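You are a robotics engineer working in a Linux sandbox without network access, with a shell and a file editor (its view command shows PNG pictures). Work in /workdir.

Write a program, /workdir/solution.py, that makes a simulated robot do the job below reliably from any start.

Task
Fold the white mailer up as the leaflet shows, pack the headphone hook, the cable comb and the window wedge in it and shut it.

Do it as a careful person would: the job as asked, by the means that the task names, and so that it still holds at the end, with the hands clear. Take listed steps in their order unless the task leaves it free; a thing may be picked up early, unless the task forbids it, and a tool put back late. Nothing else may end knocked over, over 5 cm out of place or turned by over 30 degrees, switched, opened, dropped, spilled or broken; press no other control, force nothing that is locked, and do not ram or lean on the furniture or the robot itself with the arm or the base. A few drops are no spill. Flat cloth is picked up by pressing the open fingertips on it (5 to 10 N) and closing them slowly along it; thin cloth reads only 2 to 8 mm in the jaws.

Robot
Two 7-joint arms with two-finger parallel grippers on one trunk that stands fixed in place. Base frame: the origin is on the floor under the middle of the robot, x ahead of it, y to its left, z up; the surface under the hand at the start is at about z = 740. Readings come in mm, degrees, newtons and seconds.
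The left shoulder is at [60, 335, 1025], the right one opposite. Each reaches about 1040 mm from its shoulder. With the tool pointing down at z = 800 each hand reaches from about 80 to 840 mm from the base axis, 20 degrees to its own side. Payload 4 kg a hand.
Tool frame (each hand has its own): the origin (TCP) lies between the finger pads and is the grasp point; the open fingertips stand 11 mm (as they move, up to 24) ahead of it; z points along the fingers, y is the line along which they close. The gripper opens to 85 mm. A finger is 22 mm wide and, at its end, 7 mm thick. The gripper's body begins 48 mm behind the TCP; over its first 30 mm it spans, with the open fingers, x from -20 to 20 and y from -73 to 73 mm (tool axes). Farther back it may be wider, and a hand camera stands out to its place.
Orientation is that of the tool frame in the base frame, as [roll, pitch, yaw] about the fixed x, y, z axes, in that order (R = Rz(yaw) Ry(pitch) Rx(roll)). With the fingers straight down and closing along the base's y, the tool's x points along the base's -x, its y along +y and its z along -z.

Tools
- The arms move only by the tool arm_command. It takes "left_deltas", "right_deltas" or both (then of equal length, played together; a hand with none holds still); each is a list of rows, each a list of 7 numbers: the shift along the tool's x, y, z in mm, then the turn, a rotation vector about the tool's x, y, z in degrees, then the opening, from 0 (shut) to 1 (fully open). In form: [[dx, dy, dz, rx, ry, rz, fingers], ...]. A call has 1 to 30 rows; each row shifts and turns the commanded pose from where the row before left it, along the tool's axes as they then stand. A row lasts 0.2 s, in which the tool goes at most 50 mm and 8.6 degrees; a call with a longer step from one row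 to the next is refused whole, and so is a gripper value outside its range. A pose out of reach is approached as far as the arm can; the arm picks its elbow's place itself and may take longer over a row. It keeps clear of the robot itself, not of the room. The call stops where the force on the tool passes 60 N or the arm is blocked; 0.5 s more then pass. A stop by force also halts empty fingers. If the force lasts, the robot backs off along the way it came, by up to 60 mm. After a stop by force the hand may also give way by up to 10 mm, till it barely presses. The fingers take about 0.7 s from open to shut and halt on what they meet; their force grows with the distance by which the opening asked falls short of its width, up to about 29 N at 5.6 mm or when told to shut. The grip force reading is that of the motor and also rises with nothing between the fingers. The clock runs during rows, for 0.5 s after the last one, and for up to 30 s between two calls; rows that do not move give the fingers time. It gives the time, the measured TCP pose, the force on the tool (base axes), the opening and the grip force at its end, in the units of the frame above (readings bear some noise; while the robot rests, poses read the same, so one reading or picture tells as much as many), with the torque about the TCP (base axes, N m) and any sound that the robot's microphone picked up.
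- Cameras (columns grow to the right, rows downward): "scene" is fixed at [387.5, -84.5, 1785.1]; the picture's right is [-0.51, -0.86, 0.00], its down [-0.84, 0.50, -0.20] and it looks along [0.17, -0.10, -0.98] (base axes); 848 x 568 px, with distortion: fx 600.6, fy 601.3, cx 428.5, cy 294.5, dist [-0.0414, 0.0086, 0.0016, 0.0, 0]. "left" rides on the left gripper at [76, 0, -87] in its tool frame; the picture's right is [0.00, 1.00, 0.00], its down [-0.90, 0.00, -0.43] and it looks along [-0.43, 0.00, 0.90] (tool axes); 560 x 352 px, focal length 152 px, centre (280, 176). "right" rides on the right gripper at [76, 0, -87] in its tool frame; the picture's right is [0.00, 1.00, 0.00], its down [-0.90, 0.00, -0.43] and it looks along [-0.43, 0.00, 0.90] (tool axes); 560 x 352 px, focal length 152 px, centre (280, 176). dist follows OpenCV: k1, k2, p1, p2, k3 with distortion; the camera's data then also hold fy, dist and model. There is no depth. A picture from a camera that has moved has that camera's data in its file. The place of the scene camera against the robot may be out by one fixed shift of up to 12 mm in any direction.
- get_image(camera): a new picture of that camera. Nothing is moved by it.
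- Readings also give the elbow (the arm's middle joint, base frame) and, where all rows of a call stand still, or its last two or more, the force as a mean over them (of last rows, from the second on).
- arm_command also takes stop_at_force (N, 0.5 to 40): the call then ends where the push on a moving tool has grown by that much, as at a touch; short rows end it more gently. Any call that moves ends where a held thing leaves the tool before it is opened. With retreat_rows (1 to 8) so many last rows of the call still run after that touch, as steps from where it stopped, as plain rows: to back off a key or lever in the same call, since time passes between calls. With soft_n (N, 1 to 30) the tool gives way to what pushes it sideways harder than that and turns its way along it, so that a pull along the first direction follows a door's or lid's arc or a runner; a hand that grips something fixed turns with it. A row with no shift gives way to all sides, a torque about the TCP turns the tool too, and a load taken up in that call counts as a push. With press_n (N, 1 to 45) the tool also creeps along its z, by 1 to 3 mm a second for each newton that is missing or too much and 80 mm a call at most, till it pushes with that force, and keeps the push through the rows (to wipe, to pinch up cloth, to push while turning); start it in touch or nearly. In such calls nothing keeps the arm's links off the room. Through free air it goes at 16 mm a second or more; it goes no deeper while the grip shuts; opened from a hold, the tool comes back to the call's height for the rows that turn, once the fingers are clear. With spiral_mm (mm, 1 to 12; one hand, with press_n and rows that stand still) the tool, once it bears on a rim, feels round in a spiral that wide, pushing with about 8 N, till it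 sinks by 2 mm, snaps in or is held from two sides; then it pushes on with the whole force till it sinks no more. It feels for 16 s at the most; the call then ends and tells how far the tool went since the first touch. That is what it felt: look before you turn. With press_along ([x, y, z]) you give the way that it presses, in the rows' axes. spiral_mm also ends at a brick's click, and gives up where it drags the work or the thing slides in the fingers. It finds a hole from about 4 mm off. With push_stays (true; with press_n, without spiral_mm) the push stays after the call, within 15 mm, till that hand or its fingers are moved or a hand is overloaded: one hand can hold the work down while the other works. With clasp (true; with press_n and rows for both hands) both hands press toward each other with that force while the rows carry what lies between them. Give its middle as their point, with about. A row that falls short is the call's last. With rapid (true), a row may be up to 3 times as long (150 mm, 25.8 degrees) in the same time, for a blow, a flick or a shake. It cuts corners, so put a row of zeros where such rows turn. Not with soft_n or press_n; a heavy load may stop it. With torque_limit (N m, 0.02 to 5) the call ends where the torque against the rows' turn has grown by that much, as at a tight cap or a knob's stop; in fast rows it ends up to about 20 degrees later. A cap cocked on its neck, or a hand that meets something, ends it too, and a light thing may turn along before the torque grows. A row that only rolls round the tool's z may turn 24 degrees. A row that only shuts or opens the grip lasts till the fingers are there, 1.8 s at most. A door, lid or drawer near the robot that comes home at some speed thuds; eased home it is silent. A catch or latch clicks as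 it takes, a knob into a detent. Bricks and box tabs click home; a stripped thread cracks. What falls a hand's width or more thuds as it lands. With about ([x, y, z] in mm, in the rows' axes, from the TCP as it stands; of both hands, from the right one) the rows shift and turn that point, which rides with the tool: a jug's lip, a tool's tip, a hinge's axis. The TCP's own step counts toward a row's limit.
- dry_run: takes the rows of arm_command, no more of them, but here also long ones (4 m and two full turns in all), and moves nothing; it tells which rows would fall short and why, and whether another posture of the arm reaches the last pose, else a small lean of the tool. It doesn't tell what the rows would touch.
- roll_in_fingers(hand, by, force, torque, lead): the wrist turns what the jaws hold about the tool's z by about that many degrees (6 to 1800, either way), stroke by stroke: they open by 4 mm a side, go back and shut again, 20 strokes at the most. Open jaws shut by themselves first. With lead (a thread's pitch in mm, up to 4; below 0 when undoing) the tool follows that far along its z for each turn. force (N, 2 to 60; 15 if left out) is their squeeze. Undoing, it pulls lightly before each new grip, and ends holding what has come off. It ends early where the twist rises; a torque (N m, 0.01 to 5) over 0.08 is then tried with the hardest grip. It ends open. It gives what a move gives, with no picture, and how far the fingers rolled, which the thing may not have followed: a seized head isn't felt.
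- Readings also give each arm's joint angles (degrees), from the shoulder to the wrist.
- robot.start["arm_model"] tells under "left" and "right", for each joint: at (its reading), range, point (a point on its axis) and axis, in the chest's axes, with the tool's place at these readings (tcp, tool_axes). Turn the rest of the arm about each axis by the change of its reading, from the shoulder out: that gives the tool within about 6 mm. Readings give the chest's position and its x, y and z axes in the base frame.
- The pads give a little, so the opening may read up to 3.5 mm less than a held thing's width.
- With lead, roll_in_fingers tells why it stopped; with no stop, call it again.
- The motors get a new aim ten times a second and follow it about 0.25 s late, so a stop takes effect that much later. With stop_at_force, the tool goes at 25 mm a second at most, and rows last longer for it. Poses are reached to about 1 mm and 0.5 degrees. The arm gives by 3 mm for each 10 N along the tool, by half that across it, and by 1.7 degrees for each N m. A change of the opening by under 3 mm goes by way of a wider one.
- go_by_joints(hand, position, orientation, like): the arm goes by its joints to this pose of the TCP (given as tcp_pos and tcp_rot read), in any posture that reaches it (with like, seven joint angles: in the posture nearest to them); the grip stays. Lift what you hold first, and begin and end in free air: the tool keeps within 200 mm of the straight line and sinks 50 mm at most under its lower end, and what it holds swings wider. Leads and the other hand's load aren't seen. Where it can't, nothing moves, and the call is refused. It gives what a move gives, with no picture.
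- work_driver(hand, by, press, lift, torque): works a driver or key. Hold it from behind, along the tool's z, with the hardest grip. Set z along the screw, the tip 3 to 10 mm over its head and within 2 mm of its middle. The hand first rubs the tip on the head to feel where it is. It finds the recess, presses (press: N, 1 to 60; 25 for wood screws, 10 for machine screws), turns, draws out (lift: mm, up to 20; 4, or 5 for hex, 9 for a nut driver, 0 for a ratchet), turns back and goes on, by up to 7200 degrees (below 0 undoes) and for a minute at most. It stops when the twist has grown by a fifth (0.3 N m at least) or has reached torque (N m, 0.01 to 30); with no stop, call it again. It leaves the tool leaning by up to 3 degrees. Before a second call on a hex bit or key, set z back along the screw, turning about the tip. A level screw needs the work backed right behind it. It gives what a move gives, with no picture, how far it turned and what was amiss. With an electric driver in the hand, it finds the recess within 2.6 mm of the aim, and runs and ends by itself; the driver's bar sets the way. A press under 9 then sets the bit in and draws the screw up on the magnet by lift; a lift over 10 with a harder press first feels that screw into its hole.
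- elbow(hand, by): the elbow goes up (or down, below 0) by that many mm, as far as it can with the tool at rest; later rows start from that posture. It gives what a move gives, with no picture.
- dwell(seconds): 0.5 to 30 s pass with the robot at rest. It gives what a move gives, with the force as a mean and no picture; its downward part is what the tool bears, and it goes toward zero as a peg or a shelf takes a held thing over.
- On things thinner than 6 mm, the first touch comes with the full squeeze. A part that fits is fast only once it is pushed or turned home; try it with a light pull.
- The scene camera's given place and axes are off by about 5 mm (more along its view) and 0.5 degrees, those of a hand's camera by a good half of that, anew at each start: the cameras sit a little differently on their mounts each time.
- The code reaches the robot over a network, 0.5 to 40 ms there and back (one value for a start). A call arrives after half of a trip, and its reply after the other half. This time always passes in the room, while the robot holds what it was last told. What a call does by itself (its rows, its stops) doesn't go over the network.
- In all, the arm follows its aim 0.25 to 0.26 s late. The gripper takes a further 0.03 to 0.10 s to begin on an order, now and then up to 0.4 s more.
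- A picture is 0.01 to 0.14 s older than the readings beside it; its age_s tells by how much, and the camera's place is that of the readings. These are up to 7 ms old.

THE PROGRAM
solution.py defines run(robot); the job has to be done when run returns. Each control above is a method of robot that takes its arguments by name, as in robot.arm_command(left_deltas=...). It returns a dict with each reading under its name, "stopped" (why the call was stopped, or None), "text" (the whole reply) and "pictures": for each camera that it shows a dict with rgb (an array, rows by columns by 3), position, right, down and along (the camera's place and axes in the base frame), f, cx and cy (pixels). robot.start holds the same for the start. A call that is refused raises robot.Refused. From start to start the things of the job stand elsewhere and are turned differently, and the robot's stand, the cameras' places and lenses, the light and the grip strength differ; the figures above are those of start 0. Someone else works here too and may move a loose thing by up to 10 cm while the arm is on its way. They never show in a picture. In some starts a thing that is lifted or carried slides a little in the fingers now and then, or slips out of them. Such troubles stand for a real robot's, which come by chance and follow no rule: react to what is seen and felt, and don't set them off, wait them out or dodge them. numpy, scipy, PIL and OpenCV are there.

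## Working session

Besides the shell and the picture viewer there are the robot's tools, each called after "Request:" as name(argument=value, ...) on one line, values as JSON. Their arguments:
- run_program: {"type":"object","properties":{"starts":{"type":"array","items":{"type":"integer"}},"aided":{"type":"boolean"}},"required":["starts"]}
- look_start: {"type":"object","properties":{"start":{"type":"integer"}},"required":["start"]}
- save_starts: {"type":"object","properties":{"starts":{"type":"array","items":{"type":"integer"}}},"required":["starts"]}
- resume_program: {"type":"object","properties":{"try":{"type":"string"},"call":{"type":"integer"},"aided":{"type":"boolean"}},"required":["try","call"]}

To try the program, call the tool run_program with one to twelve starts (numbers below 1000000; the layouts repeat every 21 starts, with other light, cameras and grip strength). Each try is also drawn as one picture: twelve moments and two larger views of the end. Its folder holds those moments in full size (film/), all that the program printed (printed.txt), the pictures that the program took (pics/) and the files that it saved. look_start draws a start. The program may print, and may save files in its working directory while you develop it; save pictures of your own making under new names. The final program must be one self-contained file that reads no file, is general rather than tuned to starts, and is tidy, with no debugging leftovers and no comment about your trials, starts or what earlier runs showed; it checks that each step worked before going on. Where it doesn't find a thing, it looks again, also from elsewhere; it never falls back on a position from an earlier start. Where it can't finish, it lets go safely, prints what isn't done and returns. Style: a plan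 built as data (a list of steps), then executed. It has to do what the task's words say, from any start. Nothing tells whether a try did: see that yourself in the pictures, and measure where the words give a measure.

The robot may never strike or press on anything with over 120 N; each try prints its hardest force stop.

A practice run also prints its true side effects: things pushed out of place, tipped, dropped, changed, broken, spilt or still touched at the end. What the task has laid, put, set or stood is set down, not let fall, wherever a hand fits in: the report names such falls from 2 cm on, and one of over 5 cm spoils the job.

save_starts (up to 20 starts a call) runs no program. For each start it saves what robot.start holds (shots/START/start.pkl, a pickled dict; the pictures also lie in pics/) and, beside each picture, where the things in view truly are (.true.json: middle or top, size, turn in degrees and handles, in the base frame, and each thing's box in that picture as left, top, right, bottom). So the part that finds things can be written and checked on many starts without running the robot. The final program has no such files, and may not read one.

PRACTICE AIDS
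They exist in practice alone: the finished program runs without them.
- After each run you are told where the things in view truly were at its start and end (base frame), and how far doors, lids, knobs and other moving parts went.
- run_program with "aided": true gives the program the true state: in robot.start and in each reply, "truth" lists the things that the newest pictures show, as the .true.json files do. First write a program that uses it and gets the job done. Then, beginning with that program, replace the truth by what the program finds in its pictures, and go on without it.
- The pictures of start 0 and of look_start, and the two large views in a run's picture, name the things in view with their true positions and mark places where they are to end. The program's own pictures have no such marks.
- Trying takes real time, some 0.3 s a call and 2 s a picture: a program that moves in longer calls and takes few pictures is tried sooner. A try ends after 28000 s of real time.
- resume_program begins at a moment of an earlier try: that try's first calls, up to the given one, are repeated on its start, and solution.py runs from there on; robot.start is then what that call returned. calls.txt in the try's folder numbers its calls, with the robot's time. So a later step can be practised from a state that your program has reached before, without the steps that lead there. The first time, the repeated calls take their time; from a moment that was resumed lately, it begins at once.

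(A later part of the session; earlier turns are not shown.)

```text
truly, at the start (base frame, mm): white mailer middle [447.0, 56.0, 741.0], turned -86.0 degrees; headphone hook middle [611.0, -168.0, 748.0], turned -150.0 degrees; white mailer inside top [451.0, 56.0, 743.0], turned -86.0 degrees; cable comb middle [625.0, 294.0, 748.0], turned 46.0 degrees; window wedge middle [744.0, -267.0, 748.0], turned -122.0 degrees; white mailer right inner wall middle [461.0, -137.0, 741.0], turned to 0.0 degrees (shut 90.0, open 0.0); white mailer right wall top middle [458.0, -103.0, 741.0], turned to 0.0 degrees (shut 90.0, open 0.0); white mailer right outer wall middle [456.0, -69.0, 741.0], turned to -0.0 degrees (shut 90.0, open 0.0); white mailer right back ear middle [542.0, -53.0, 741.0], turned to 0.0 degrees (shut 90.0, open 0.0); white mailer right front ear middle [369.0, -64.0, 741.0], turned to -0.0 degrees (shut 90.0, open 0.0); white mailer left outer wall middle [439.0, 181.0, 741.0], turned to -0.0 degrees (shut 90.0, open 0.0); white mailer left wall top middle [436.0, 216.0, 741.0], turned to 0.0 degrees (shut 90.0, open 0.0); white mailer left front ear middle [353.0, 165.0, 741.0], turned to -0.0 degrees (shut 90.0, open 0.0); white mailer left inner wall middle [434.0, 250.0, 741.0], turned to 0.0 degrees (shut 90.0, open 0.0); white mailer left back ear middle [526.0, 177.0, 741.0], turned to 0.0 degrees (shut 90.0, open 0.0); white mailer right lid wing middle [629.0, -37.0, 741.0], turned to 0.0 degrees (shut 90.0, open 0.0)
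truly, at the end (base frame, mm): white mailer middle [578.0, 24.0, 741.0], turned -89.0 degrees; white mailer left wall top middle [576.0, 114.0, 804.0], turned to 92.8 degrees (shut 90.0, open 0.0); white mailer right wall top middle [579.0, -67.0, 804.0], turned to 91.3 degrees (shut 90.0, open 0.0); white mailer left outer wall middle [576.0, 117.0, 773.0], turned to 89.6 degrees (shut 90.0, open 0.0); white mailer right outer wall middle [579.0, -70.0, 773.0], turned to 89.6 degrees (shut 90.0, open 0.0); white mailer left inner wall middle [576.0, 110.0, 773.0], turned to 86.6 degrees (shut 90.0, open 0.0); white mailer right inner wall middle [579.0, -63.0, 773.0], turned to 88.1 degrees (shut 90.0, open 0.0); white mailer right lid wing middle [584.0, -56.0, 780.0], turned to 97.0 degrees (shut 90.0, open 0.0); white mailer lid middle [582.0, 24.0, 803.0], turned to 94.1 degrees (shut 90.0, open 0.0); white mailer front wall middle [521.0, 23.0, 773.0], turned to 89.7 degrees (shut 90.0, open 0.0); white mailer tuck flap middle [526.0, 23.0, 773.0], turned to 85.1 degrees (shut 90.0, open 0.0); white mailer back wall middle [636.0, 25.0, 773.0], turned to 87.5 degrees (shut 90.0, open 0.0)
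truly, parts that move: white mailer right inner wall turns from 90 (shut) to 0 (open) degrees: 0 at the start, 0 to 120.5 on the way, 88.1 at the end; white mailer right wall top turns from 90 (shut) to 0 (open) degrees: 0 at the start, 0 to 94.3 on the way, 91.3 at the end; white mailer right outer wall turns from 90 (shut) to 0 (open) degrees: -0 at the start, -0 to 90.4 on the way, 89.6 at the end; white mailer right back ear turns from 90 (shut) to 0 (open) degrees: 0 at the start, -40.6 to 157.7 on the way, 89.5 at the end; white mailer right front ear turns from 90 (shut) to 0 (open) degrees: -0 at the start, -7.5 to 161.3 on the way, 89.5 at the end; white mailer left outer wall turns from 90 (shut) to 0 (open) degrees: -0 at the start, -0 to 90.4 on the way, 89.6 at the end; white mailer left wall top turns from 90 (shut) to 0 (open) degrees: 0 at the start, -1.2 to 98.9 on the way, 92.8 at the end; white mailer left front ear turns from 90 (shut) to 0 (open) degrees: -0 at the start, -7.5 to 161.9 on the way, 89.5 at the end
get the cable comb out of the way: something is in the way of the fingers
fold the front wall up: the front panel stands at only -1 degrees
The mailer is folded, packed and shut.
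```

```bash
cd /workdir && cat runs/070_start638/printed.txt && ls runs/070_start638/pics | tail -40 && tail -40 runs/070_start638/calls.txt && cat src/shut.py
```

```text
shut the lid: the mailer is not seen where it should be
shut the lid: the mailer is not seen where it should be
shut the lid: the mailer is not seen where it should be
shut the lid: the mailer is not seen where it should be
Not done: shut the lid
585_right.json
585_right.png
586_scene.json
586_scene.png
591_left.json
591_left.png
592_right.json
592_right.png
593_scene.json
593_scene.png
599_left.json
599_left.png
600_right.json
600_right.png
601_scene.json
601_scene.png
606_left.json
606_left.png
607_right.json
607_right.png
608_scene.json
608_scene.png
614_left.json
614_left.png
615_right.json
615_right.png
616_scene.json
616_scene.png
621_left.json
621_left.png
622_right.json
622_right.png
623_scene.json
623_scene.png
629_left.json
629_left.png
630_right.json
630_right.png
631_scene.json
631_scene.png
565 745.2 s arm_command
566 747.0 s arm_command
567 748.1 s arm_command
568 748.1 s get_image
569 748.1 s get_image
570 748.1 s get_image
571 751.0 s arm_command
572 753.1 s arm_command
573 753.8 s arm_command
574 755.6 s arm_command
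575 755.6 s get_image
576 755.7 s get_image
577 755.7 s get_image
578 759.3 s arm_command
579 760.6 s arm_command
580 761.4 s arm_command
581 763.1 s arm_command
582 764.0 s arm_command
583 764.0 s get_image
584 764.0 s get_image
585 764.0 s get_image
586 766.5 s arm_command
587 768.1 s arm_command
588 768.8 s arm_command
589 770.7 s arm_command
590 770.7 s get_image
591 770.7 s get_image
592 770.8 s get_image
593 774.0 s arm_command
594 775.4 s arm_command
595 776.1 s arm_command
596 777.8 s arm_command
597 778.9 s arm_command
598 778.9 s get_image
599 778.9 s get_image
600 778.9 s get_image
601 781.8 s arm_command
602 783.4 s arm_command
603 784.1 s arm_command
604 785.8 s arm_command


# ---------------------------------------------------------------- shutting
def press_wall(b, s):
    """The shut fingers, leaning clear of the lid's way, press on a side wall's top."""
    axes = down(-V, s * 39, -8)
    b.travel({s: b.pose((s * 135, -15, 110), axes), -s: ready(b, -s)})
    b.move({s: [b.pose((s * 94, -5, 80), axes), b.pose((s * 87, -5, 72), axes)]}, step=20, free=True)
    b.move({s: [b.shifted(s, U * (s * 86.3 - b.tip(s)[0]))]})
    b.hold_down(s, 22, 0)
    if b.tip(s)[2] < 56:
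        raise Trouble('the fingers have slid off the side wall')
    b.look()


def leave_wall(b, s):
    b.move({s: [b.shifted(s, (s * 5, 0, 14)), b.shifted(s, (s * 60, -15, 40)), ready(b, s)]}, free=True)


def on_tuck(b, s, lid, tuck, gap=0.0, off=0.0):
    """The fingers round the tuck flap's corner, from the side."""
    angles = {**b.angles, 'lid': lid, 'tuck': tuck}
    x, z = vec(s * sin(25), -cos(25), 0), vec(-s * cos(25), -sin(25), 0)
    axes = placements(angles)['tuck'][0] @ np.stack([x, np.cross(z, x), z], 1)
    return b.pose(spot(angles, 'tuck', s * 54, 257, CARD / 2) - axes @ Z * off, axes, gap)


def fold_tuck(b, s, over=114):
    """Grip the tuck flap and roll it forward about its crease."""
    make_room(b)
    press_wall(b, -s)
    lid, first = b.angles['lid'], max(0, b.angles['tuck'])
    b.travel({s: on_tuck(b, s, lid, first, 56, 110)})
    b.arms.lift_elbow(b.hands[s], 1280)
    b.move({s: [on_tuck(b, s, lid, first, 56)]}, step=25, free=True)
    b.move({s: [on_tuck(b, s, lid, first, gap) for gap in (25, 0, 0)]})
    b.move({s: [on_tuck(b, s, lid - np.interp(a, [50, over], [0, 11]), a) for a in span(first, over, 8)]})
    b.robot.dwell(seconds=2)
    b.peek('tuck over')
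    b.move({s: [on_tuck(b, s, lid - np.interp(a, [62, over], [0, 11]), a) for a in span(over, 62, 8)]})
    b.move({s: [on_tuck(b, s, lid, 62, 30), on_tuck(b, s, lid, 62, 30), on_tuck(b, s, lid, 62, 30, 110)]}, free=True)
    leave_wall(b, -s)
    stand_back(b)
    b.look({'tuck': 60})


def wing_pose(b, s, angle, giving, shift=(0, 0, 0)):
    """The shut fingers on the wing's outer face. The lid gives way: forward at first, backward at last."""
    axes, angles = down(-V, s * 50, np.interp(angle, [0, 90, 170], [12, -12, -42])), {**b.angles, named('wing', s): angle}
    if giving:
        angles.update(back=np.interp(angle, [70, 150], [91, 87]), lid=np.interp(angle, [50, 160], [17, 0]))
    return b.pose(against(angles, named('wing', s), s * 123, 178, axes) + vec(*shift), axes)


def fold_wing(b, s, over=170):
    """Sweep a wing of the lid far in, so that it springs back to a little more than square."""
    make_room(b)
    press_wall(b, -s)
    first = min(0, b.angles[named('wing', s)])
    b.travel({s: wing_pose(b, s, first, False, (s * 75, 22, 20))})
    b.move({s: [wing_pose(b, s, first, False, (0, 22, 0))]}, free=True)
    b.move({s: [wing_pose(b, s, a, a > 0) for a in span(first + 12, over, 12)]})
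    b.robot.dwell(seconds=3)
    b.peek('wing over')
    b.move({s: [wing_pose(b, s, a, True) for a in span(over, 85, 20)] + [wing_pose(b, s, 85, True, (s * 50, -10, 10)), ready(b, s)]},
           free=True)
    leave_wall(b, -s)
    b.look({named('wing', s): 99})


def on_lid(b, s, lid, back, gap=80, lean=0, tuck=None, shift=(0, 0, 0)):
    """The open hand over the lid's edge: its far fingertip bears on the lid, so far `back` from the tuck flap.
    With an angle for that flap, the near fingertip bears on it."""
    angles = {'back': 91, 'lid': lid, 'tuck': tuck or 0}
    far = spot(angles, 'lid', s * 28, 228.7 - back)
    if tuck:
        across = far - spot(angles, 'tuck', s * 28, 268)
        gap, lean = np.linalg.norm(across), np.degrees(np.arctan2(across[2], across[1]))
    return b.pose(far - gap / 2 * vec(0, cos(lean), sin(lean)) + vec(*shift), down(-s * U, 0, -lean), gap)


def shut_lid(b, s):
    """One finger brings the lid down while the other bends the tuck flap in behind the front wall."""
    press_wall(b, -s)
    lid = min(45, b.angles['lid'] + b.angles['back'] - 91)
    b.travel({s: on_lid(b, s, lid, 22, 84, 8, shift=(s * 60, 8, 80))})
    b.move({s: [on_lid(b, s, lid, 22, 84, 8, shift=shift) for shift in ((0, 8, 70), (0, 10, 0))]}, step=25, free=True)
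    b.move({s: [on_lid(b, s, a, np.interp(a, [20, 51], [22, 15]), 84, np.interp(a, [20, 51], [8, -3])) for a in span(lid, 51, 5)]})
    b.move({s: [on_lid(b, s, 51, 15, gap, -3) for gap in (70, 54)]})
    b.peek('lid half down')
    b.move({s: [on_lid(b, s, 51, np.interp(a, [55, 118], [15, 36]), tuck=a) for a in span(55, 118, 5)]})
    b.peek('tuck in')
    b.move({s: [on_lid(b, s, a, 36, tuck=118) for a in span(51, 66, 3)]})
    b.peek('entered')
    leave_wall(b, -s)
    b.move({s: [on_lid(b, s, a, 36, gap, lean) for a, gap, lean in ((66, 46, 28), (67, 54, 18), (68, 62, 10))]})
    b.move({s: [on_lid(b, s, a, 36, 62, np.interp(a, [68, 80], [10, 3])) for a in span(70, 90.5, 3)]})
    b.robot.dwell(seconds=5)
    b.peek('down')
    b.move({s: [b.shifted(s, shift) for shift in (Z * 4, Z * 10, Z * 20, (s * 30, -10, 90))] + [ready(b, s)]}, free=True)
    b.travel({side: b.pose((side * 175, 50, 35), down(-V, side * 50)) for side in b.hands})
    b.angles.update(back=90, tuck=90)
    b.look({'lid': 90})
    stand_back(b)
```

View /workdir/runs/070_start638/film.png

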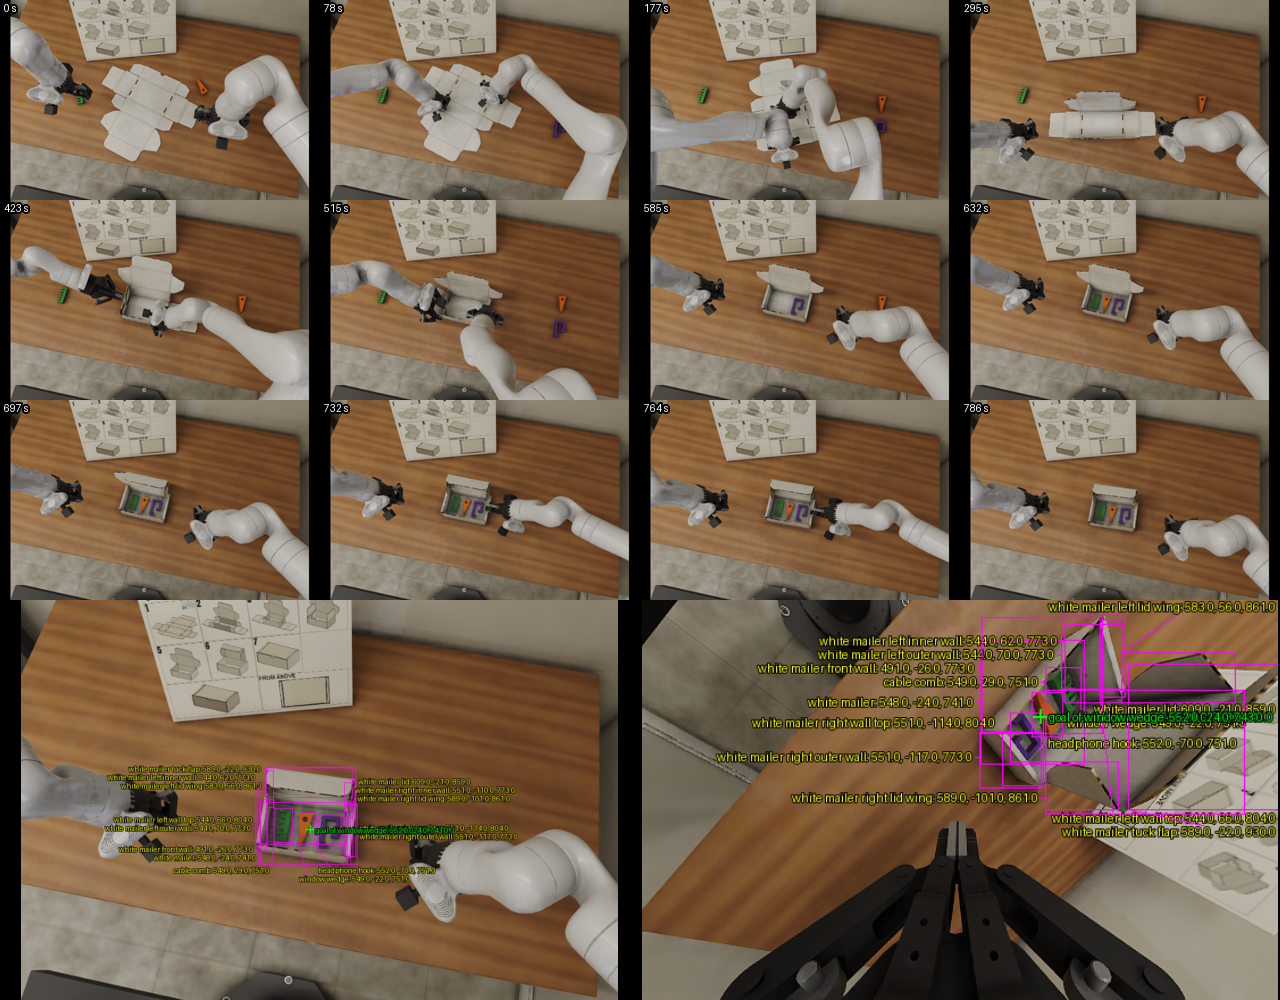

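```bash
cd /workdir && cat src/bench.py && cat src/see.py
```

```text
# ---------------------------------------------------------------- the hands and the eyes at the mailer
TABLE = 740.0
WORK_PLACE = vec(556, 0, TABLE)


class Bench:
    """The hands, named by the side of the mailer that they work on (+1, -1) and moved in its frame."""

    def __init__(self, robot):
        self.robot, self.arms, self.eyes = robot, Arms(robot), Eyes(TABLE)
        self.hands, self.things, self.attempt, self.carrier = {1: 'right', -1: 'left'}, {}, 0, None
        self.believe(np.r_[WORK_PLACE[:2], -90, np.zeros(len(CREASES))])

    def believe(self, state):
        self.origin, self.axes = vec(*state[:2], TABLE), rot(Z, state[2])
        self.angles = dict(zip(CREASES, state[3:]))

    def state(self):
        return np.r_[self.origin[:2], np.degrees(np.arctan2(self.axes[1, 0], self.axes[0, 0])), list(self.angles.values())]

    def views(self, cameras=CAMERAS):
        return [View(name, {**self.arms.reply, 'pictures': self.robot.get_image(camera=name)['pictures']}, self.eyes.mounts[name])
                for name in cameras]

    def look(self, changes=()):
        """Fit the model to new pictures and return how far the mailer was from where it was thought to be.
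        For each crease that may have moved, `changes` has the angle expected or the range to search."""
        limits, before = {}, self.state()
        for name, change in dict(changes).items():
            limits[name] = change
            if np.ndim(change) == 0:
                limits[name] = min(self.angles[name], change) - 10, max(self.angles[name], change) + 10
                self.angles[name] = change
        back, lid = self.angles['back'], self.angles['lid']
        if back > 10:
            limits = {'back': (back - 24, min(96, back + 24)), 'lid': (lid - 30, lid + 21), **limits}
        views = self.views()
        state = self.eyes.follow(views, self.state(), limits)
        if self.eyes.quality(views, state) < 0.18:
            raise Trouble('the mailer is not seen where it should be')
        self.believe(state)
        return np.linalg.norm((state - before)[:3] * (1, 1, 2))

    def check(self, least):
        """These creases must be folded at least so far."""
        for name, angle in least.items():
            if self.angles[name] < angle:
                raise Trouble(f'the {name} panel stands at only {self.angles[name]:.0f} degrees')

    def pose(self, tip, axes, gap=0.0, at=(0, 0, 0)):
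        """The pose that puts the fingertips' middle, or the point `at` from it in tool axes, at `tip`."""
        R = self.axes @ axes
        return self.origin + self.axes @ vec(*tip) - R @ (Z * tip_ahead(gap) + vec(*at)), R, gap

    def shifted(self, side, shift=(0, 0, 0), gap=None):
        p, R, old_gap = self.arms.aim[self.hands[side]]
        return p + self.axes @ vec(*shift), R, old_gap if gap is None else gap

    def tip(self, side, at=(0, 0, 0)):
        hand = self.hands[side]
        p, R = self.arms.measured(hand)
        return self.axes.T @ (p + R @ (Z * tip_ahead(self.arms.gap(hand)) + vec(*at)) - self.origin)

    def force(self, side):
        return self.axes.T @ self.arms.force(self.hands[side])

    def move(self, paths, **options):
        return self.arms.move({self.hands[side]: path for side, path in paths.items()}, **options)

    def held_open(self, side, by):
        """Whether something keeps the fingers so much wider than asked, once they have had time to get there."""
        def wider():
            return self.arms.gap(self.hands[side]) > self.shifted(side)[2] + by

        if wider():
            self.move({side: [self.shifted(side)] * 6})
        return wider()

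    def travel(self, goals):
        self.move({side: self.arms.swing(self.hands[side], goal) for side, goal in goals.items()}, step=48, free=True)

    def push(self, side, path, newtons, direction, **options):
        """Follow a path while pushing along a direction with a steady force."""
        along = self.arms.aim[self.hands[side]][1].T @ self.axes @ unit(direction)
        self.move({side: path}, press_n=newtons, press_along=list(map(float, along)), **options)

    def approach(self, side, path, newtons=8):
        """Follow a path on which nothing should be met."""
        if self.move({side: path}, step=5, stop_at_force=newtons):
            raise Trouble('something is in the way of the fingers')

    def touch_down(self, side, reach=16):
        if not self.move({side: [self.shifted(side, -Z * reach)]}, step=3, stop_at_force=4):
            raise Trouble('nothing is under the fingers')

    def hold_down(self, side, newtons=25, brace=None):
        """Press on the card and keep pressing. With `brace`, the drag along it is set to so many newtons toward the front."""
        self.push(side, [self.shifted(side)] * 6, newtons, -Z, push_stays=True)
        if brace is not None:
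            shift = (self.force(side) - V * brace) * vec(0.55, 0.75, 0)
            self.push(side, [self.shifted(side, shift)] * 2, newtons, -Z, step=4, push_stays=True)


# ---------------------------------------------------------------- seeing the mailer
CAMERAS = ('left', 'right', 'scene')
SHOULDERS = {'left': vec(60, 335, 1025), 'right': vec(60, -335, 1025)}
CREASES = list(PANELS)[1:]
WORTH = vec(1, -0.25, -1.5)
SLOTS = [np.array([(u - 2, v - 12), (u - 2, v + 12), (u + 2, v + 12), (u + 2, v - 12)]) for u in (-86.4, 86.4) for v in (-30, 30)]


def pixel(image, at):
    """The image's values at these (column, row); 0 outside it."""
    x, y = np.moveaxis(np.rint(np.clip(at, -1, 2000)).astype(int), -1, 0)
    inside = (x >= 0) & (y >= 0) & (x < image.shape[1]) & (y < image.shape[0])
    return np.where(inside, image[y * inside, x * inside], 0)


def along_outline(outline, spacing):
    """Points along a polygon, each with its outward normal."""
    sense = np.sign(cv2.contourArea(outline.astype(np.float32), True))
    for a, b in zip(outline, np.roll(outline, -1, 0)):
        count, way = max(1, round(np.linalg.norm(b - a) / spacing)), unit(b - a)
        for share in (np.arange(count) + 0.5) / count:
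            yield *(a + share * (b - a)), sense * way[1], -sense * way[0]


class Blank:
    """The flat blank as a map of its panels, with points on their rims and on their faces."""

    def __init__(self):
        self.map = np.zeros((1200, 1200), np.uint8)
        rim = [(0, u, v, -a, -b) for slot in SLOTS for u, v, a, b in along_outline(slot, 3)]
        in_slots = len(rim)
        for index, (*_, outline) in enumerate(PANELS.values()):
            cv2.fillPoly(self.map, [np.rint(outline * 2 + 600).astype(np.int32)], index + 1)
            rim += [(index, *point) for point in along_outline(outline, 5)]
        rim = np.array(rim)
        slot = np.arange(len(rim)) < in_slots
        self.panel, self.rim, self.out = rim[:, 0].astype(int), rim[:, 1:3], rim[:, 3:]
        self.cut = (self.panel_at(self.rim + 0.9 * self.out) < 0) | slot
        grid = np.mgrid[-224:225:14.0, -112:286:14.0].reshape(2, -1).T
        self.face = grid[np.min([self.panel_at(grid + way) for way in ((3, 3), (3, -3), (-3, 3), (-3, -3))], 0) >= 0]
        self.face_panel = self.panel_at(self.face)

    def panel_at(self, points):
        return pixel(self.map, points * 2 + 600).astype(int) - 1


BLANK = Blank()


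class View:
    """One picture: its camera, where it shows card (+1) or something coloured (-1), and the card's edges."""

    def __init__(self, name, reply, mount):
        self.name, self.picture = name, reply['pictures'][name]
        self.place(mount)
        self.rgb = self.picture['rgb']
        hsv = cv2.cvtColor(cv2.GaussianBlur(self.rgb, (0, 0), 0.6), cv2.COLOR_RGB2HSV)
        black = cv2.morphologyEx(np.uint8(hsv[..., 2] < 52), cv2.MORPH_OPEN, np.ones((7, 7), np.uint8))
        robot = cv2.dilate(black, np.ones((7, 7), np.uint8))
        for hand in SHOULDERS.keys() - {name}:
            self.paint_arm(robot, hand, reply)
        self.free = robot == 0
        pale, coloured = (hsv[..., 1] < 62) & (hsv[..., 2] > 60), (hsv[..., 1] > 90) & (hsv[..., 2] > 45)
        self.card = (pale.astype(np.int8) - coloured) * self.free
        self.edges, self.normals, self.edge_map = self.find_edges(pale)

    def place(self, mount):
        """`mount` is the shift and the turn, in its own axes, by which the camera sits off its given place."""
        axes = np.array([self.picture[key] for key in ('right', 'down', 'along')], float).T
        self.position = vec(*self.picture['position']) + axes @ mount[:3]
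        self.axes = axes @ cv2.Rodrigues(np.radians(mount[3:]))[0]

    def project(self, points):
        p = (points - self.position) @ self.axes
        depth = np.maximum(p[..., 2], 1e-3)
        x, y = p[..., 0] / depth, p[..., 1] / depth
        if 'dist' in self.picture:
            k1, k2, p1, p2, k3 = self.picture['dist']
            r2 = np.minimum(x * x + y * y, 2)
            k = 1 + r2 * (k1 + r2 * (k2 + r2 * k3))
            x, y = x * k + 2 * p1 * x * y + p2 * (r2 + 2 * x * x), y * k + p1 * (r2 + 2 * y * y) + 2 * p2 * x * y
        f = self.picture['f']
        return np.stack([self.picture['cx'] - 0.5 + f * x, self.picture['cy'] - 0.5 + self.picture.get('fy', f) * y], -1)

    def scale(self, points):
        """Pixels per mm at these points."""
        return self.picture['f'] / np.maximum((points - self.position) @ self.axes[:, 2], 1)

    def paint_arm(self, mask, hand, reply):
        tcp, elbow = vec(*reply[hand + '_tcp_pos']), vec(*reply[hand + '_elbow'])
        x, _, z = Rot.from_euler('xyz', reply[hand + '_tcp_rot'], degrees=True).as_matrix().T
        joints = [(*SHOULDERS[hand], 60), (*elbow, 58), (*tcp - 310 * z, 52), (*tcp - 150 * z, 64),
                  (*tcp - 100 * z + 76 * x, 26), (*tcp - 80 * z, 44)]
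        for *ball, radius in np.vstack([np.linspace(a, b, 14) for a, b in zip(joints, joints[1:])]):
            if (ball - self.position) @ self.axes[:, 2] > 60:
                cv2.circle(mask, np.rint(self.project(ball)).astype(int), int(radius * self.scale(ball)), 1, -1)

    def find_edges(self, pale):
        """Where something pale ends against something darker or browner, which way it faces there, and a map of these."""
        white = cv2.GaussianBlur(np.float32(self.rgb @ vec(-0.7, 0, 1.5)), (0, 0), 0.8)
        dx, dy = cv2.Sobel(white, -1, 1, 0), cv2.Sobel(white, -1, 0, 1)
        steep = np.hypot(dx, dy)
        y, x = np.nonzero(cv2.Canny(np.int16(dx), np.int16(dy), 28, 44, L2gradient=True) * self.free)
        at, out = np.stack([x, y], 1), -np.stack([dx[y, x], dy[y, x]], 1) / steep[y, x, None]
        a, b, c = (map_coordinates(steep, (at + step * out).T[::-1], order=1, mode='nearest') for step in (-1, 0, 1))
        at = at + out * np.clip((a - c) / np.minimum(2 * (a - 2 * b + c), -1e-3), -0.7, 0.7)[:, None]
        keep = (pixel(pale, at - 2 * out) | pixel(pale, at - 3.5 * out)) > 0
        numbers = np.zeros(pale.shape, int)
        for shift in (1, 0):
            numbers[y[keep], np.maximum(x[keep] - shift, 0)] = np.nonzero(keep)[0]
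        out[0] = 0
        return at, out, numbers


def panel_frames(state, height):
    """Axes and origins of all panels in the base frame. A state is x, y, heading and the angles of the creases."""
    R, t = map(np.array, zip(*placements(dict(zip(CREASES, state[3:]))).values()))
    turn = rot(Z, state[2])
    return turn @ R, t @ turn.T + vec(*state[:2], height)


def placed(frames, panel, flat):
    return np.einsum('nij,nj->ni', frames[0][panel], flat) + frames[1][panel]


def first_card(frames, eye, points):
    """How far before each point (mm; below 0 behind it) the line of sight first meets card."""
    eyes, rays = np.einsum('pi,pij->pj', eye - frames[1], frames[0]), (points - eye) @ frames[0]
    share = (CARD / 2 - eyes[:, 2:]) / (rays[..., 2] + 1e-9)
    hit = BLANK.panel_at(eyes[:, None, :2] + share[..., None] * rays[..., :2]) == np.arange(len(eyes))[:, None]
    return (1 - np.where(hit & (share > 0), share, 99).min(0)) * np.linalg.norm(points - eye, axis=1)


def rim_in_sight(view, frames, panels=None):
    """The rim points that should show as edges: their panel, flat place, pixel, facing and pixels per mm."""
    which = np.isin(BLANK.panel, panels) if panels else np.ones(len(BLANK.panel), bool)
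    panel, rim, out = BLANK.panel[which], BLANK.rim[which], BLANK.out[which]
    eye = np.einsum('pi,pij->pj', view.position - frames[1], frames[0])[panel]
    flat, out = np.c_[rim, np.where(eye[:, 2] > CARD / 2, CARD, 0)], np.c_[out, 0 * panel]
    points, sight = placed(frames, panel, flat), eye - flat
    at, sight = view.project(points), sight / np.linalg.norm(sight, axis=1)[:, None]
    keep = pixel(view.free, at) > 0
    cut, panel, flat, out, points, sight, at = (a[keep] for a in (BLANK.cut[which], panel, flat, out, points, sight, at))
    inner, along = placed(frames, panel, flat - 1.5 * out), placed(frames, panel, flat + out[:, [1, 0, 2]] * (1, -1, 0))
    way, inward = view.project(along) - at, view.project(inner) - at
    facing = way[:, ::-1] * (1, -1) / (np.linalg.norm(way, axis=1)[:, None] + 1e-9)
    facing *= -np.sign(np.sum(facing * inward, 1))[:, None]
    scale = view.scale(points)
    beyond = points + np.c_[facing, 0 * scale] @ view.axes.T * (2.5 + 1 / scale)[:, None]
    cut_shows = cut & ((np.sum(sight * out, 1) * CARD * scale > 0.6) | (panel == 0))
    keep = (first_card(frames, view.position, inner) < 2) & (cut_shows | (first_card(frames, view.position, beyond) < -3000))
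    return panel[keep], flat[keep], at[keep], facing[keep], scale[keep]


def match_edges(view, at, facing, reach):
    """For each rim point how well the nearest like edge across it fits within `reach` pixels (0 to 1), and that edge."""
    steps = np.linspace(-1, 1, 2 * int(min(reach.max(initial=1), 20) / 0.7) + 3) * np.minimum(reach, 20)[:, None]
    index = pixel(view.edge_map, at[:, None] + steps[..., None] * facing[:, None])
    miss = np.einsum('nki,ni->nk', view.edges[index] - at[:, None], facing) / reach[:, None]
    fit = np.clip(1 - miss ** 2, 0, 1) ** 2 * (np.einsum('nki,ni->nk', view.normals[index], facing) > 0.88)
    best = np.arange(len(at)), fit.argmax(1)
    return fit[best], view.edges[index[best]]


def evidence(views, frames, slack, panels=None):
    """Rim points that are found and that are missed within `slack` mm, and face points that lie on something coloured.
    A face that is seen edge-on counts for little."""
    which = np.isin(BLANK.face_panel, panels) if panels else slice(None)
    face = placed(frames, BLANK.face_panel[which], np.c_[BLANK.face, np.full(len(BLANK.face), CARD / 2)][which])
    total = np.zeros(3)
    for view in views:
        _, _, at, facing, scale = rim_in_sight(view, frames, panels)
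        fit, edge = match_edges(view, at, facing, 1 + slack * scale)
        cells = np.floor(edge / np.clip(5 * view.scale(frames[1][0]), 3, 8)) @ (1, 1000)
        best_first = np.argsort(-fit)
        once = best_first[np.unique(cells[best_first], return_index=True)[1]]
        sight = face - view.position
        frontal = np.sum(sight * frames[0][BLANK.face_panel[which], :, 2], 1) ** 2 / np.sum(sight ** 2, 1)
        astray = np.minimum(3 * frontal, 1) @ (pixel(view.card, view.project(face)) < 0)
        total += (fit * np.sqrt(scale))[once].sum(), (1 - fit) @ np.sqrt(scale), astray
    return total


def branch(name):
    """The indices of a panel and of all that hang on it."""
    return [list(PANELS).index(name), *(i for child, (parent, *_) in PANELS.items() if parent == name for i in branch(child))]


class Eyes:
    """Fits the jointed model of the mailer to pictures, and learns how the cameras sit."""

    def __init__(self, height):
        self.height, self.mounts = height, {name: np.zeros(6) for name in CAMERAS}

    def refine(self, views, state, spread, slacks, calibrate=False):
        """Least squares on the edges, held back by the state given and its spread."""
        prior, size = np.array(state, float), len(state)
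        if calibrate:
            prior = np.r_[prior, np.zeros(18)]
            spread = np.r_[spread, np.tile([3, 3, 3, 0.4, 0.4, 0.4], 2), 10, 10, 10, 0.6, 0.6, 0.6]
        x = np.r_[state, *self.mounts.values()][:len(prior)]

        def misses(x, matches):
            frames = panel_frames(x[:size], self.height)
            if calibrate:
                self.mounts = dict(zip(CAMERAS, x[size:].reshape(3, 6)))
                for view in views:
                    view.place(self.mounts[view.name])
            return np.concatenate([weight * np.sum((view.project(placed(frames, panel, flat)) - edge) * facing, 1)
                                   for view, panel, flat, edge, facing, weight in matches] + [(x - prior) / spread])

        for slack in slacks:
            frames, matches = panel_frames(x[:size], self.height), []
            for view in views:
                panel, flat, at, facing, scale = rim_in_sight(view, frames)
                fit, edge = match_edges(view, at, facing, 1 + slack * scale)
                weight = np.sqrt(fit) / (1.0 + (1.0 + slack / 2) * scale)
                matches.append((view, *(a[fit > 0] for a in (panel, flat, edge, facing, weight))))
            now = misses(x, matches)
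            slope = np.array([misses(x + 0.05 * way, matches) - now for way in np.eye(len(x))]).T / 0.05
            x = x - np.linalg.lstsq(slope, now, rcond=None)[0]
            misses(x, [])
        return x[:size]

    def try_angles(self, views, state, name, limits):
        """The state with the angle at which this panel, with what hangs on it, best explains the pictures."""
        index, panels = 3 + CREASES.index(name), branch(name)
        step = {'back': 2, 'lid': 3}.get(name, 6)
        states = [np.r_[state[:index], angle, state[index + 1:]] for angle in span(*limits, step)]
        return max(states, key=lambda s: evidence(views, panel_frames(s, self.height), 6, panels) @ WORTH)

    def try_places(self, views, state, reach, step, turn):
        """The state at the place and heading, of those near it, where the mailer best covers what is pale."""
        frames = panel_frames(np.r_[0, 0, 0, state[3:]], 0)
        face = placed(frames, BLANK.face_panel, np.c_[BLANK.face, 0 * BLANK.face_panel])[::4]
        ring = placed(frames, BLANK.panel, np.c_[BLANK.rim + 12 * BLANK.out, 0 * BLANK.panel])[::4]
        shifts = np.array([(x, y, 0) for x in span(-reach, reach, step) for y in span(-reach, reach, step)]) + vec(*state[:2], self.height)
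        headings = state[2] + span(-turn, turn, step / 3)
        scores = np.zeros((len(headings), len(shifts)))
        for view in views:
            eye = rot(Z, -state[2]) @ (view.position - vec(*state[:2], self.height))
            points = np.vstack([face, ring[first_card(frames, eye, ring) < -3000]])
            for score, heading in zip(scores, headings):
                card = pixel(view.card, view.project(points @ rot(Z, heading).T + shifts[:, None]))
                on, round_it = card[:, :len(face)], card[:, len(face):]
                score += np.sum(on - 2 * (on < 0), 1) - np.sum(round_it, 1)
        heading, shift = np.unravel_index(scores.argmax(), scores.shape)
        return np.r_[shifts[shift, :2], headings[heading], state[3:]]

    def quality(self, views, state):
        found, missed, astray = evidence(views, panel_frames(state, self.height), 2.5)
        return found / (found + missed + 2 * astray + 10)

    def follow(self, views, expected, limits):
        """The state near the expected one that the pictures show. `limits` has the range of each crease that has moved."""
        spread = np.r_[10, 10, 3, [6 if name in limits else 1.5 for name in CREASES]]

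        def worth(state):
            return evidence(views, panel_frames(state, self.height), 3) @ WORTH - abs(state - expected)[3:].sum() / 5

        def fitted(state):
            state = self.refine(views, state, spread, (12, 9, 6, 4, 3, 2))
            for name in sorted(limits, key=CREASES.index):
                other = self.try_angles(views, state, name, limits[name])
                if abs(other - state).max() > 4:
                    state = max(state, self.refine(views, other, spread, (8, 5, 3, 2)), key=worth)
            return state

        state = fitted(expected)
        for reach, step, turn in ((15, 5, 8), (120, 12, 36)):
            if self.quality(views, state) < 0.5:
                state = max(state, fitted(self.try_places(views, expected, reach, step, turn)), key=worth)
        return state
```

```bash
cd /workdir && cat src/main.py && cat tmp/off.py && cat tmp/mont.py && cat tmp/tb.py && ls runs/070_start638/pics | grep png | sed -n '/^5[4-9]/p' | tr '\n' ' '
```

```text
# ---------------------------------------------------------------- the plan
TRIES, TRIES_WITH_THINGS = 4, 10
# What is to be done, the function that does it with its arguments, and the least angles that it must leave the creases at.
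PLAN = [
    ('find the mailer', find_mailer, (), {}),
    *((f'find the {name}', find, (name,), {}) for name in GRIPS),
    *((f'get the {name} out of the way', clear_away, (name,), {}) for name in GRIPS),
    ('turn the blank to face the robot', turn_blank, (), {}),
    ('fold the front wall up', fold_front, (), {'front': 60}),
    ('fold the back wall up', fold_back, (), {'back': 66}),
    ('fold the right ears in', fold_ears, (1,), {'front ear R': 72, 'back ear R': 72}),
    ('fold the left ears in', fold_ears, (-1,), {'front ear L': 72, 'back ear L': 72}),
    ('raise the left wall', lean_side, (-1,), {'outer L': 32}),
    ('raise the right wall and roll it in', close_side, (1,), {'outer R': 80, 'inner R': 60}),
    ('roll the left wall in', close_side, (-1,), {'outer L': 80, 'inner L': 60}),
    *((f'pack the {name}', pack, (name,), {}) for name in GRIPS),
    ('fold the tuck flap', fold_tuck, (1,), {'tuck': 40}),
    ('fold the right wing', fold_wing, (1,), {'wing R': 80}),
    ('fold the left wing', fold_wing, (-1,), {'wing L': 80}),
    ('shut the lid', shut_lid, (-1,), {'lid': 82}),
]


def clear_hands(b):
    """Set down and let go of whatever is held, draw both hands out and stand back."""
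    def lower():
        if b.carrier and holding(b, b.carrier):
            b.move({b.carrier: [b.shifted(b.carrier, -Z * max(1, b.tip(b.carrier)[2] - 3))]}, step=5, stop_at_force=3)

    def draw_out():
        b.move({side: [backed_off(b.shifted(side), 3, min(WIDEST, b.arms.gap(hand) + 30))] * 4 for side, hand in b.hands.items()})
        b.move({side: [backed_off(b.shifted(side), 90 * (b.tip(side)[2] < 250))] for side in b.hands}, step=20, free=True)

    def rise():
        b.move({side: [b.shifted(side, Z * max(1, 130 - b.tip(side)[2]))] for side in b.hands}, free=True)

    for hand in HANDS:
        b.arms.take_over(hand, pressing=False)
    for action in (lower, draw_out, rise, lambda: stand_back(b)):
        try:
            action()
        except (Trouble, b.robot.Refused) as trouble:
            print('clearing the hands:', trouble)
    b.carrier = None


def carry_out(b, title, action, arguments, least):
    """Try a step till it is seen to have worked. Returns whether it has."""
    for b.attempt in range(TRIES_WITH_THINGS if action in (clear_away, pack) else TRIES):
        try:
            if b.attempt and action is not find_mailer:
                b.look({name: (-60 if 'wing' in name else -10, 104) for name in least})
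            action(b, *arguments)
            b.check(least)
            return True
        except (Trouble, b.robot.Refused) as trouble:
            print(f'{title}: {trouble}')
            clear_hands(b)
    return False


def run(robot):
    bench = Bench(robot)
    for done, step in enumerate(PLAN):
        if not carry_out(bench, *step):
            print('Not done:', '; '.join(title for title, *_ in PLAN[done:]))
            return
    print('The mailer is folded, packed and shut.')
"""offline refit of a final-build run's pictures"""
import sys,glob,json,numpy as np
from PIL import Image
exec(''.join(open(f'/workdir/src/{n}.py').read() for n in 'geo see things arms bench fold pack shut'.split()))
np.set_printoptions(precision=1,suppress=True,linewidth=200)
class Run:
    def __init__(s,run):
        calls=[int(l.split()[0]) for l in open(f'/workdir/runs/{run}/calls.txt') if 'get_image' in l]
        fs=[f for f in sorted(glob.glob(f'/workdir/runs/{run}/pics/*.png')) if '/000_' not in f]
        s.m=dict(zip(calls,fs)); s.eyes=Eyes(TABLE); s.first=calls[0]
    def reply(s,n,count=3):
        r={'pictures':{}}
        for k in range(n,n+count):
            f=s.m[k]; name=f.split('_')[-1][:-4]; p=json.load(open(f[:-3]+'json')); p['rgb']=np.array(Image.open(f).convert('RGB')); r['pictures'][name]=p
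            if name!='scene':
                C=np.array([p['right'],p['down'],p['along']]).T; T=np.array([[0,1,0],[-.9027,0,-.4302],[-.4302,0,.9027]]).T
                R=C@T.T; tcp=vec(*p['position'])-R@vec(76,0,-87)
                r[name+'_tcp_pos']=tcp; r[name+'_tcp_rot']=Rot.from_matrix(R).as_euler('xyz',degrees=True); w=tcp-310*R[:,2]
                r[name+'_elbow']=(w+SHOULDERS[name])/2+Z*260
        for h in HANDS:
            if h+'_tcp_pos' not in r: r[h+'_tcp_pos']=SHOULDERS[h]+vec(100,0,300); r[h+'_tcp_rot']=vec(180,0,180); r[h+'_elbow']=SHOULDERS[h]
        return r
    def views(s,n,count=3):
        r=s.reply(n,count); return [View(k,r,s.eyes.mounts[k]) for k in r['pictures']]
    def calibrate(s):
        b=Bench.__new__(Bench); b.eyes=s.eyes; b.believe(np.r_[WORK_PLACE[:2], -90, np.zeros(len(CREASES))]); n=s.first
        fit_blank(b,s.views(n),0.5,((270,30,180),(32,8,12))); fit_blank(b,s.views(n+4)+s.views(n+8)+s.views(n+12),0.5)
        b.views=lambda cameras=None: s.views(s.n); s.b=b; return b
    def look(s,n,changes=()):
        s.n=n; b=s.b; b.look(changes); r=s.reply(n)
        print(n,b.state()[:3],{k:round(v) for k,v in b.angles.items() if abs(v)>3},f'q{b.eyes.quality(s.views(n),b.state()):.2f}',*[(r[h+'_tcp_pos']-b.origin)@b.axes for h in HANDS])
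import sys,glob
from PIL import Image, ImageDraw
run=sys.argv[1]; names=sys.argv[3:]; cols=int(sys.argv[2])
calls=[int(l.split()[0]) for l in open(f'/workdir/runs/{run}/calls.txt') if 'get_image' in l]
files=[f for f in sorted(glob.glob(f'/workdir/runs/{run}/pics/*.png')) if '/000_' not in f]
print(len(calls),len(files))
m=dict(zip(calls[-len(files):],files))
ims=[]
for n in names:
    f=m[int(n)]
    im=Image.open(f).convert('RGB')
    if 'scene' in f: im=im.crop((260,150,540,326)).resize((560,352))
    ImageDraw.Draw(im).text((4,4),n+' '+f.split('/')[-1],fill=(255,0,0)); ims.append(im)
rows=(len(ims)+cols-1)//cols
M=Image.new('RGB',(560*cols,352*rows))
for i,im in enumerate(ims): M.paste(im,(560*(i%cols),352*(i//cols)))
M.save('/workdir/tmp/mont.png')

def true_bench(robot, n):
    global SPY
    SPY = Spy(robot); b = SPY.b = Bench(SPY); SPY.n = n
    for c in CAMERAS: SPY.get_image(camera=c)
    m = SPY.th['white mailer']; t = true_angles()
    b.believe(np.r_[m['centre'][:2], m['yaw'], [t.get(k, 0) for k in CREASES]])
    log('TRUE', m['centre'], m['yaw'], t)
    return b
542_left.png 543_right.png 544_scene.png 550_left.png 551_right.png 552_scene.png 559_left.png 560_right.png 561_scene.png 567_left.png 568_right.png 569_scene.png 576_left.png 577_right.png 578_scene.png 584_left.png 585_right.png 586_scene.png 591_left.png 592_right.png 593_scene.png 599_left.png 
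```

```bash
cd /workdir && grep get_image runs/070_start638/calls.txt | awk '{printf "%s(%s) ",$1,$2}' | tail -c 900; echo; python3 tmp/mont.py 070_start638 3 553 554 555 560 561 562 568 569 570 2>&1 | tail -3
```

```text
1(487.8) 388(516.6) 389(516.6) 390(516.7) 395(524.7) 396(524.7) 397(524.8) 401(531.4) 402(531.4) 403(531.4) 419(562.1) 420(562.1) 421(562.1) 422(563.6) 423(563.7) 424(563.7) 428(567.1) 440(583.9) 441(583.9) 442(584.0) 443(585.3) 444(585.3) 445(585.3) 446(586.0) 447(586.0) 448(586.0) 452(589.3) 464(605.5) 465(605.5) 466(605.5) 467(607.0) 468(607.0) 469(607.0) 470(607.8) 471(607.9) 472(607.9) 476(612.7) 488(630.5) 489(630.5) 490(630.5) 491(631.8) 492(631.8) 493(631.8) 499(639.1) 500(639.1) 501(639.1) 511(670.3) 512(670.3) 513(670.4) 519(678.4) 520(678.4) 521(678.4) 528(697.0) 529(697.0) 530(697.1) 536(705.9) 537(706.0) 538(706.0) 545(723.8) 546(723.8) 547(723.8) 553(731.9) 554(731.9) 555(731.9) 560(739.6) 561(739.6) 562(739.7) 568(748.1) 569(748.1) 570(748.1) 575(755.6) 576(755.7) 577(755.7) 583(764.0) 584(764.0) 585(764.0) 590(770.7) 591(770.7) 592(770.8) 598(778.9) 599(778.9) 600(778.9) 
234 234
```

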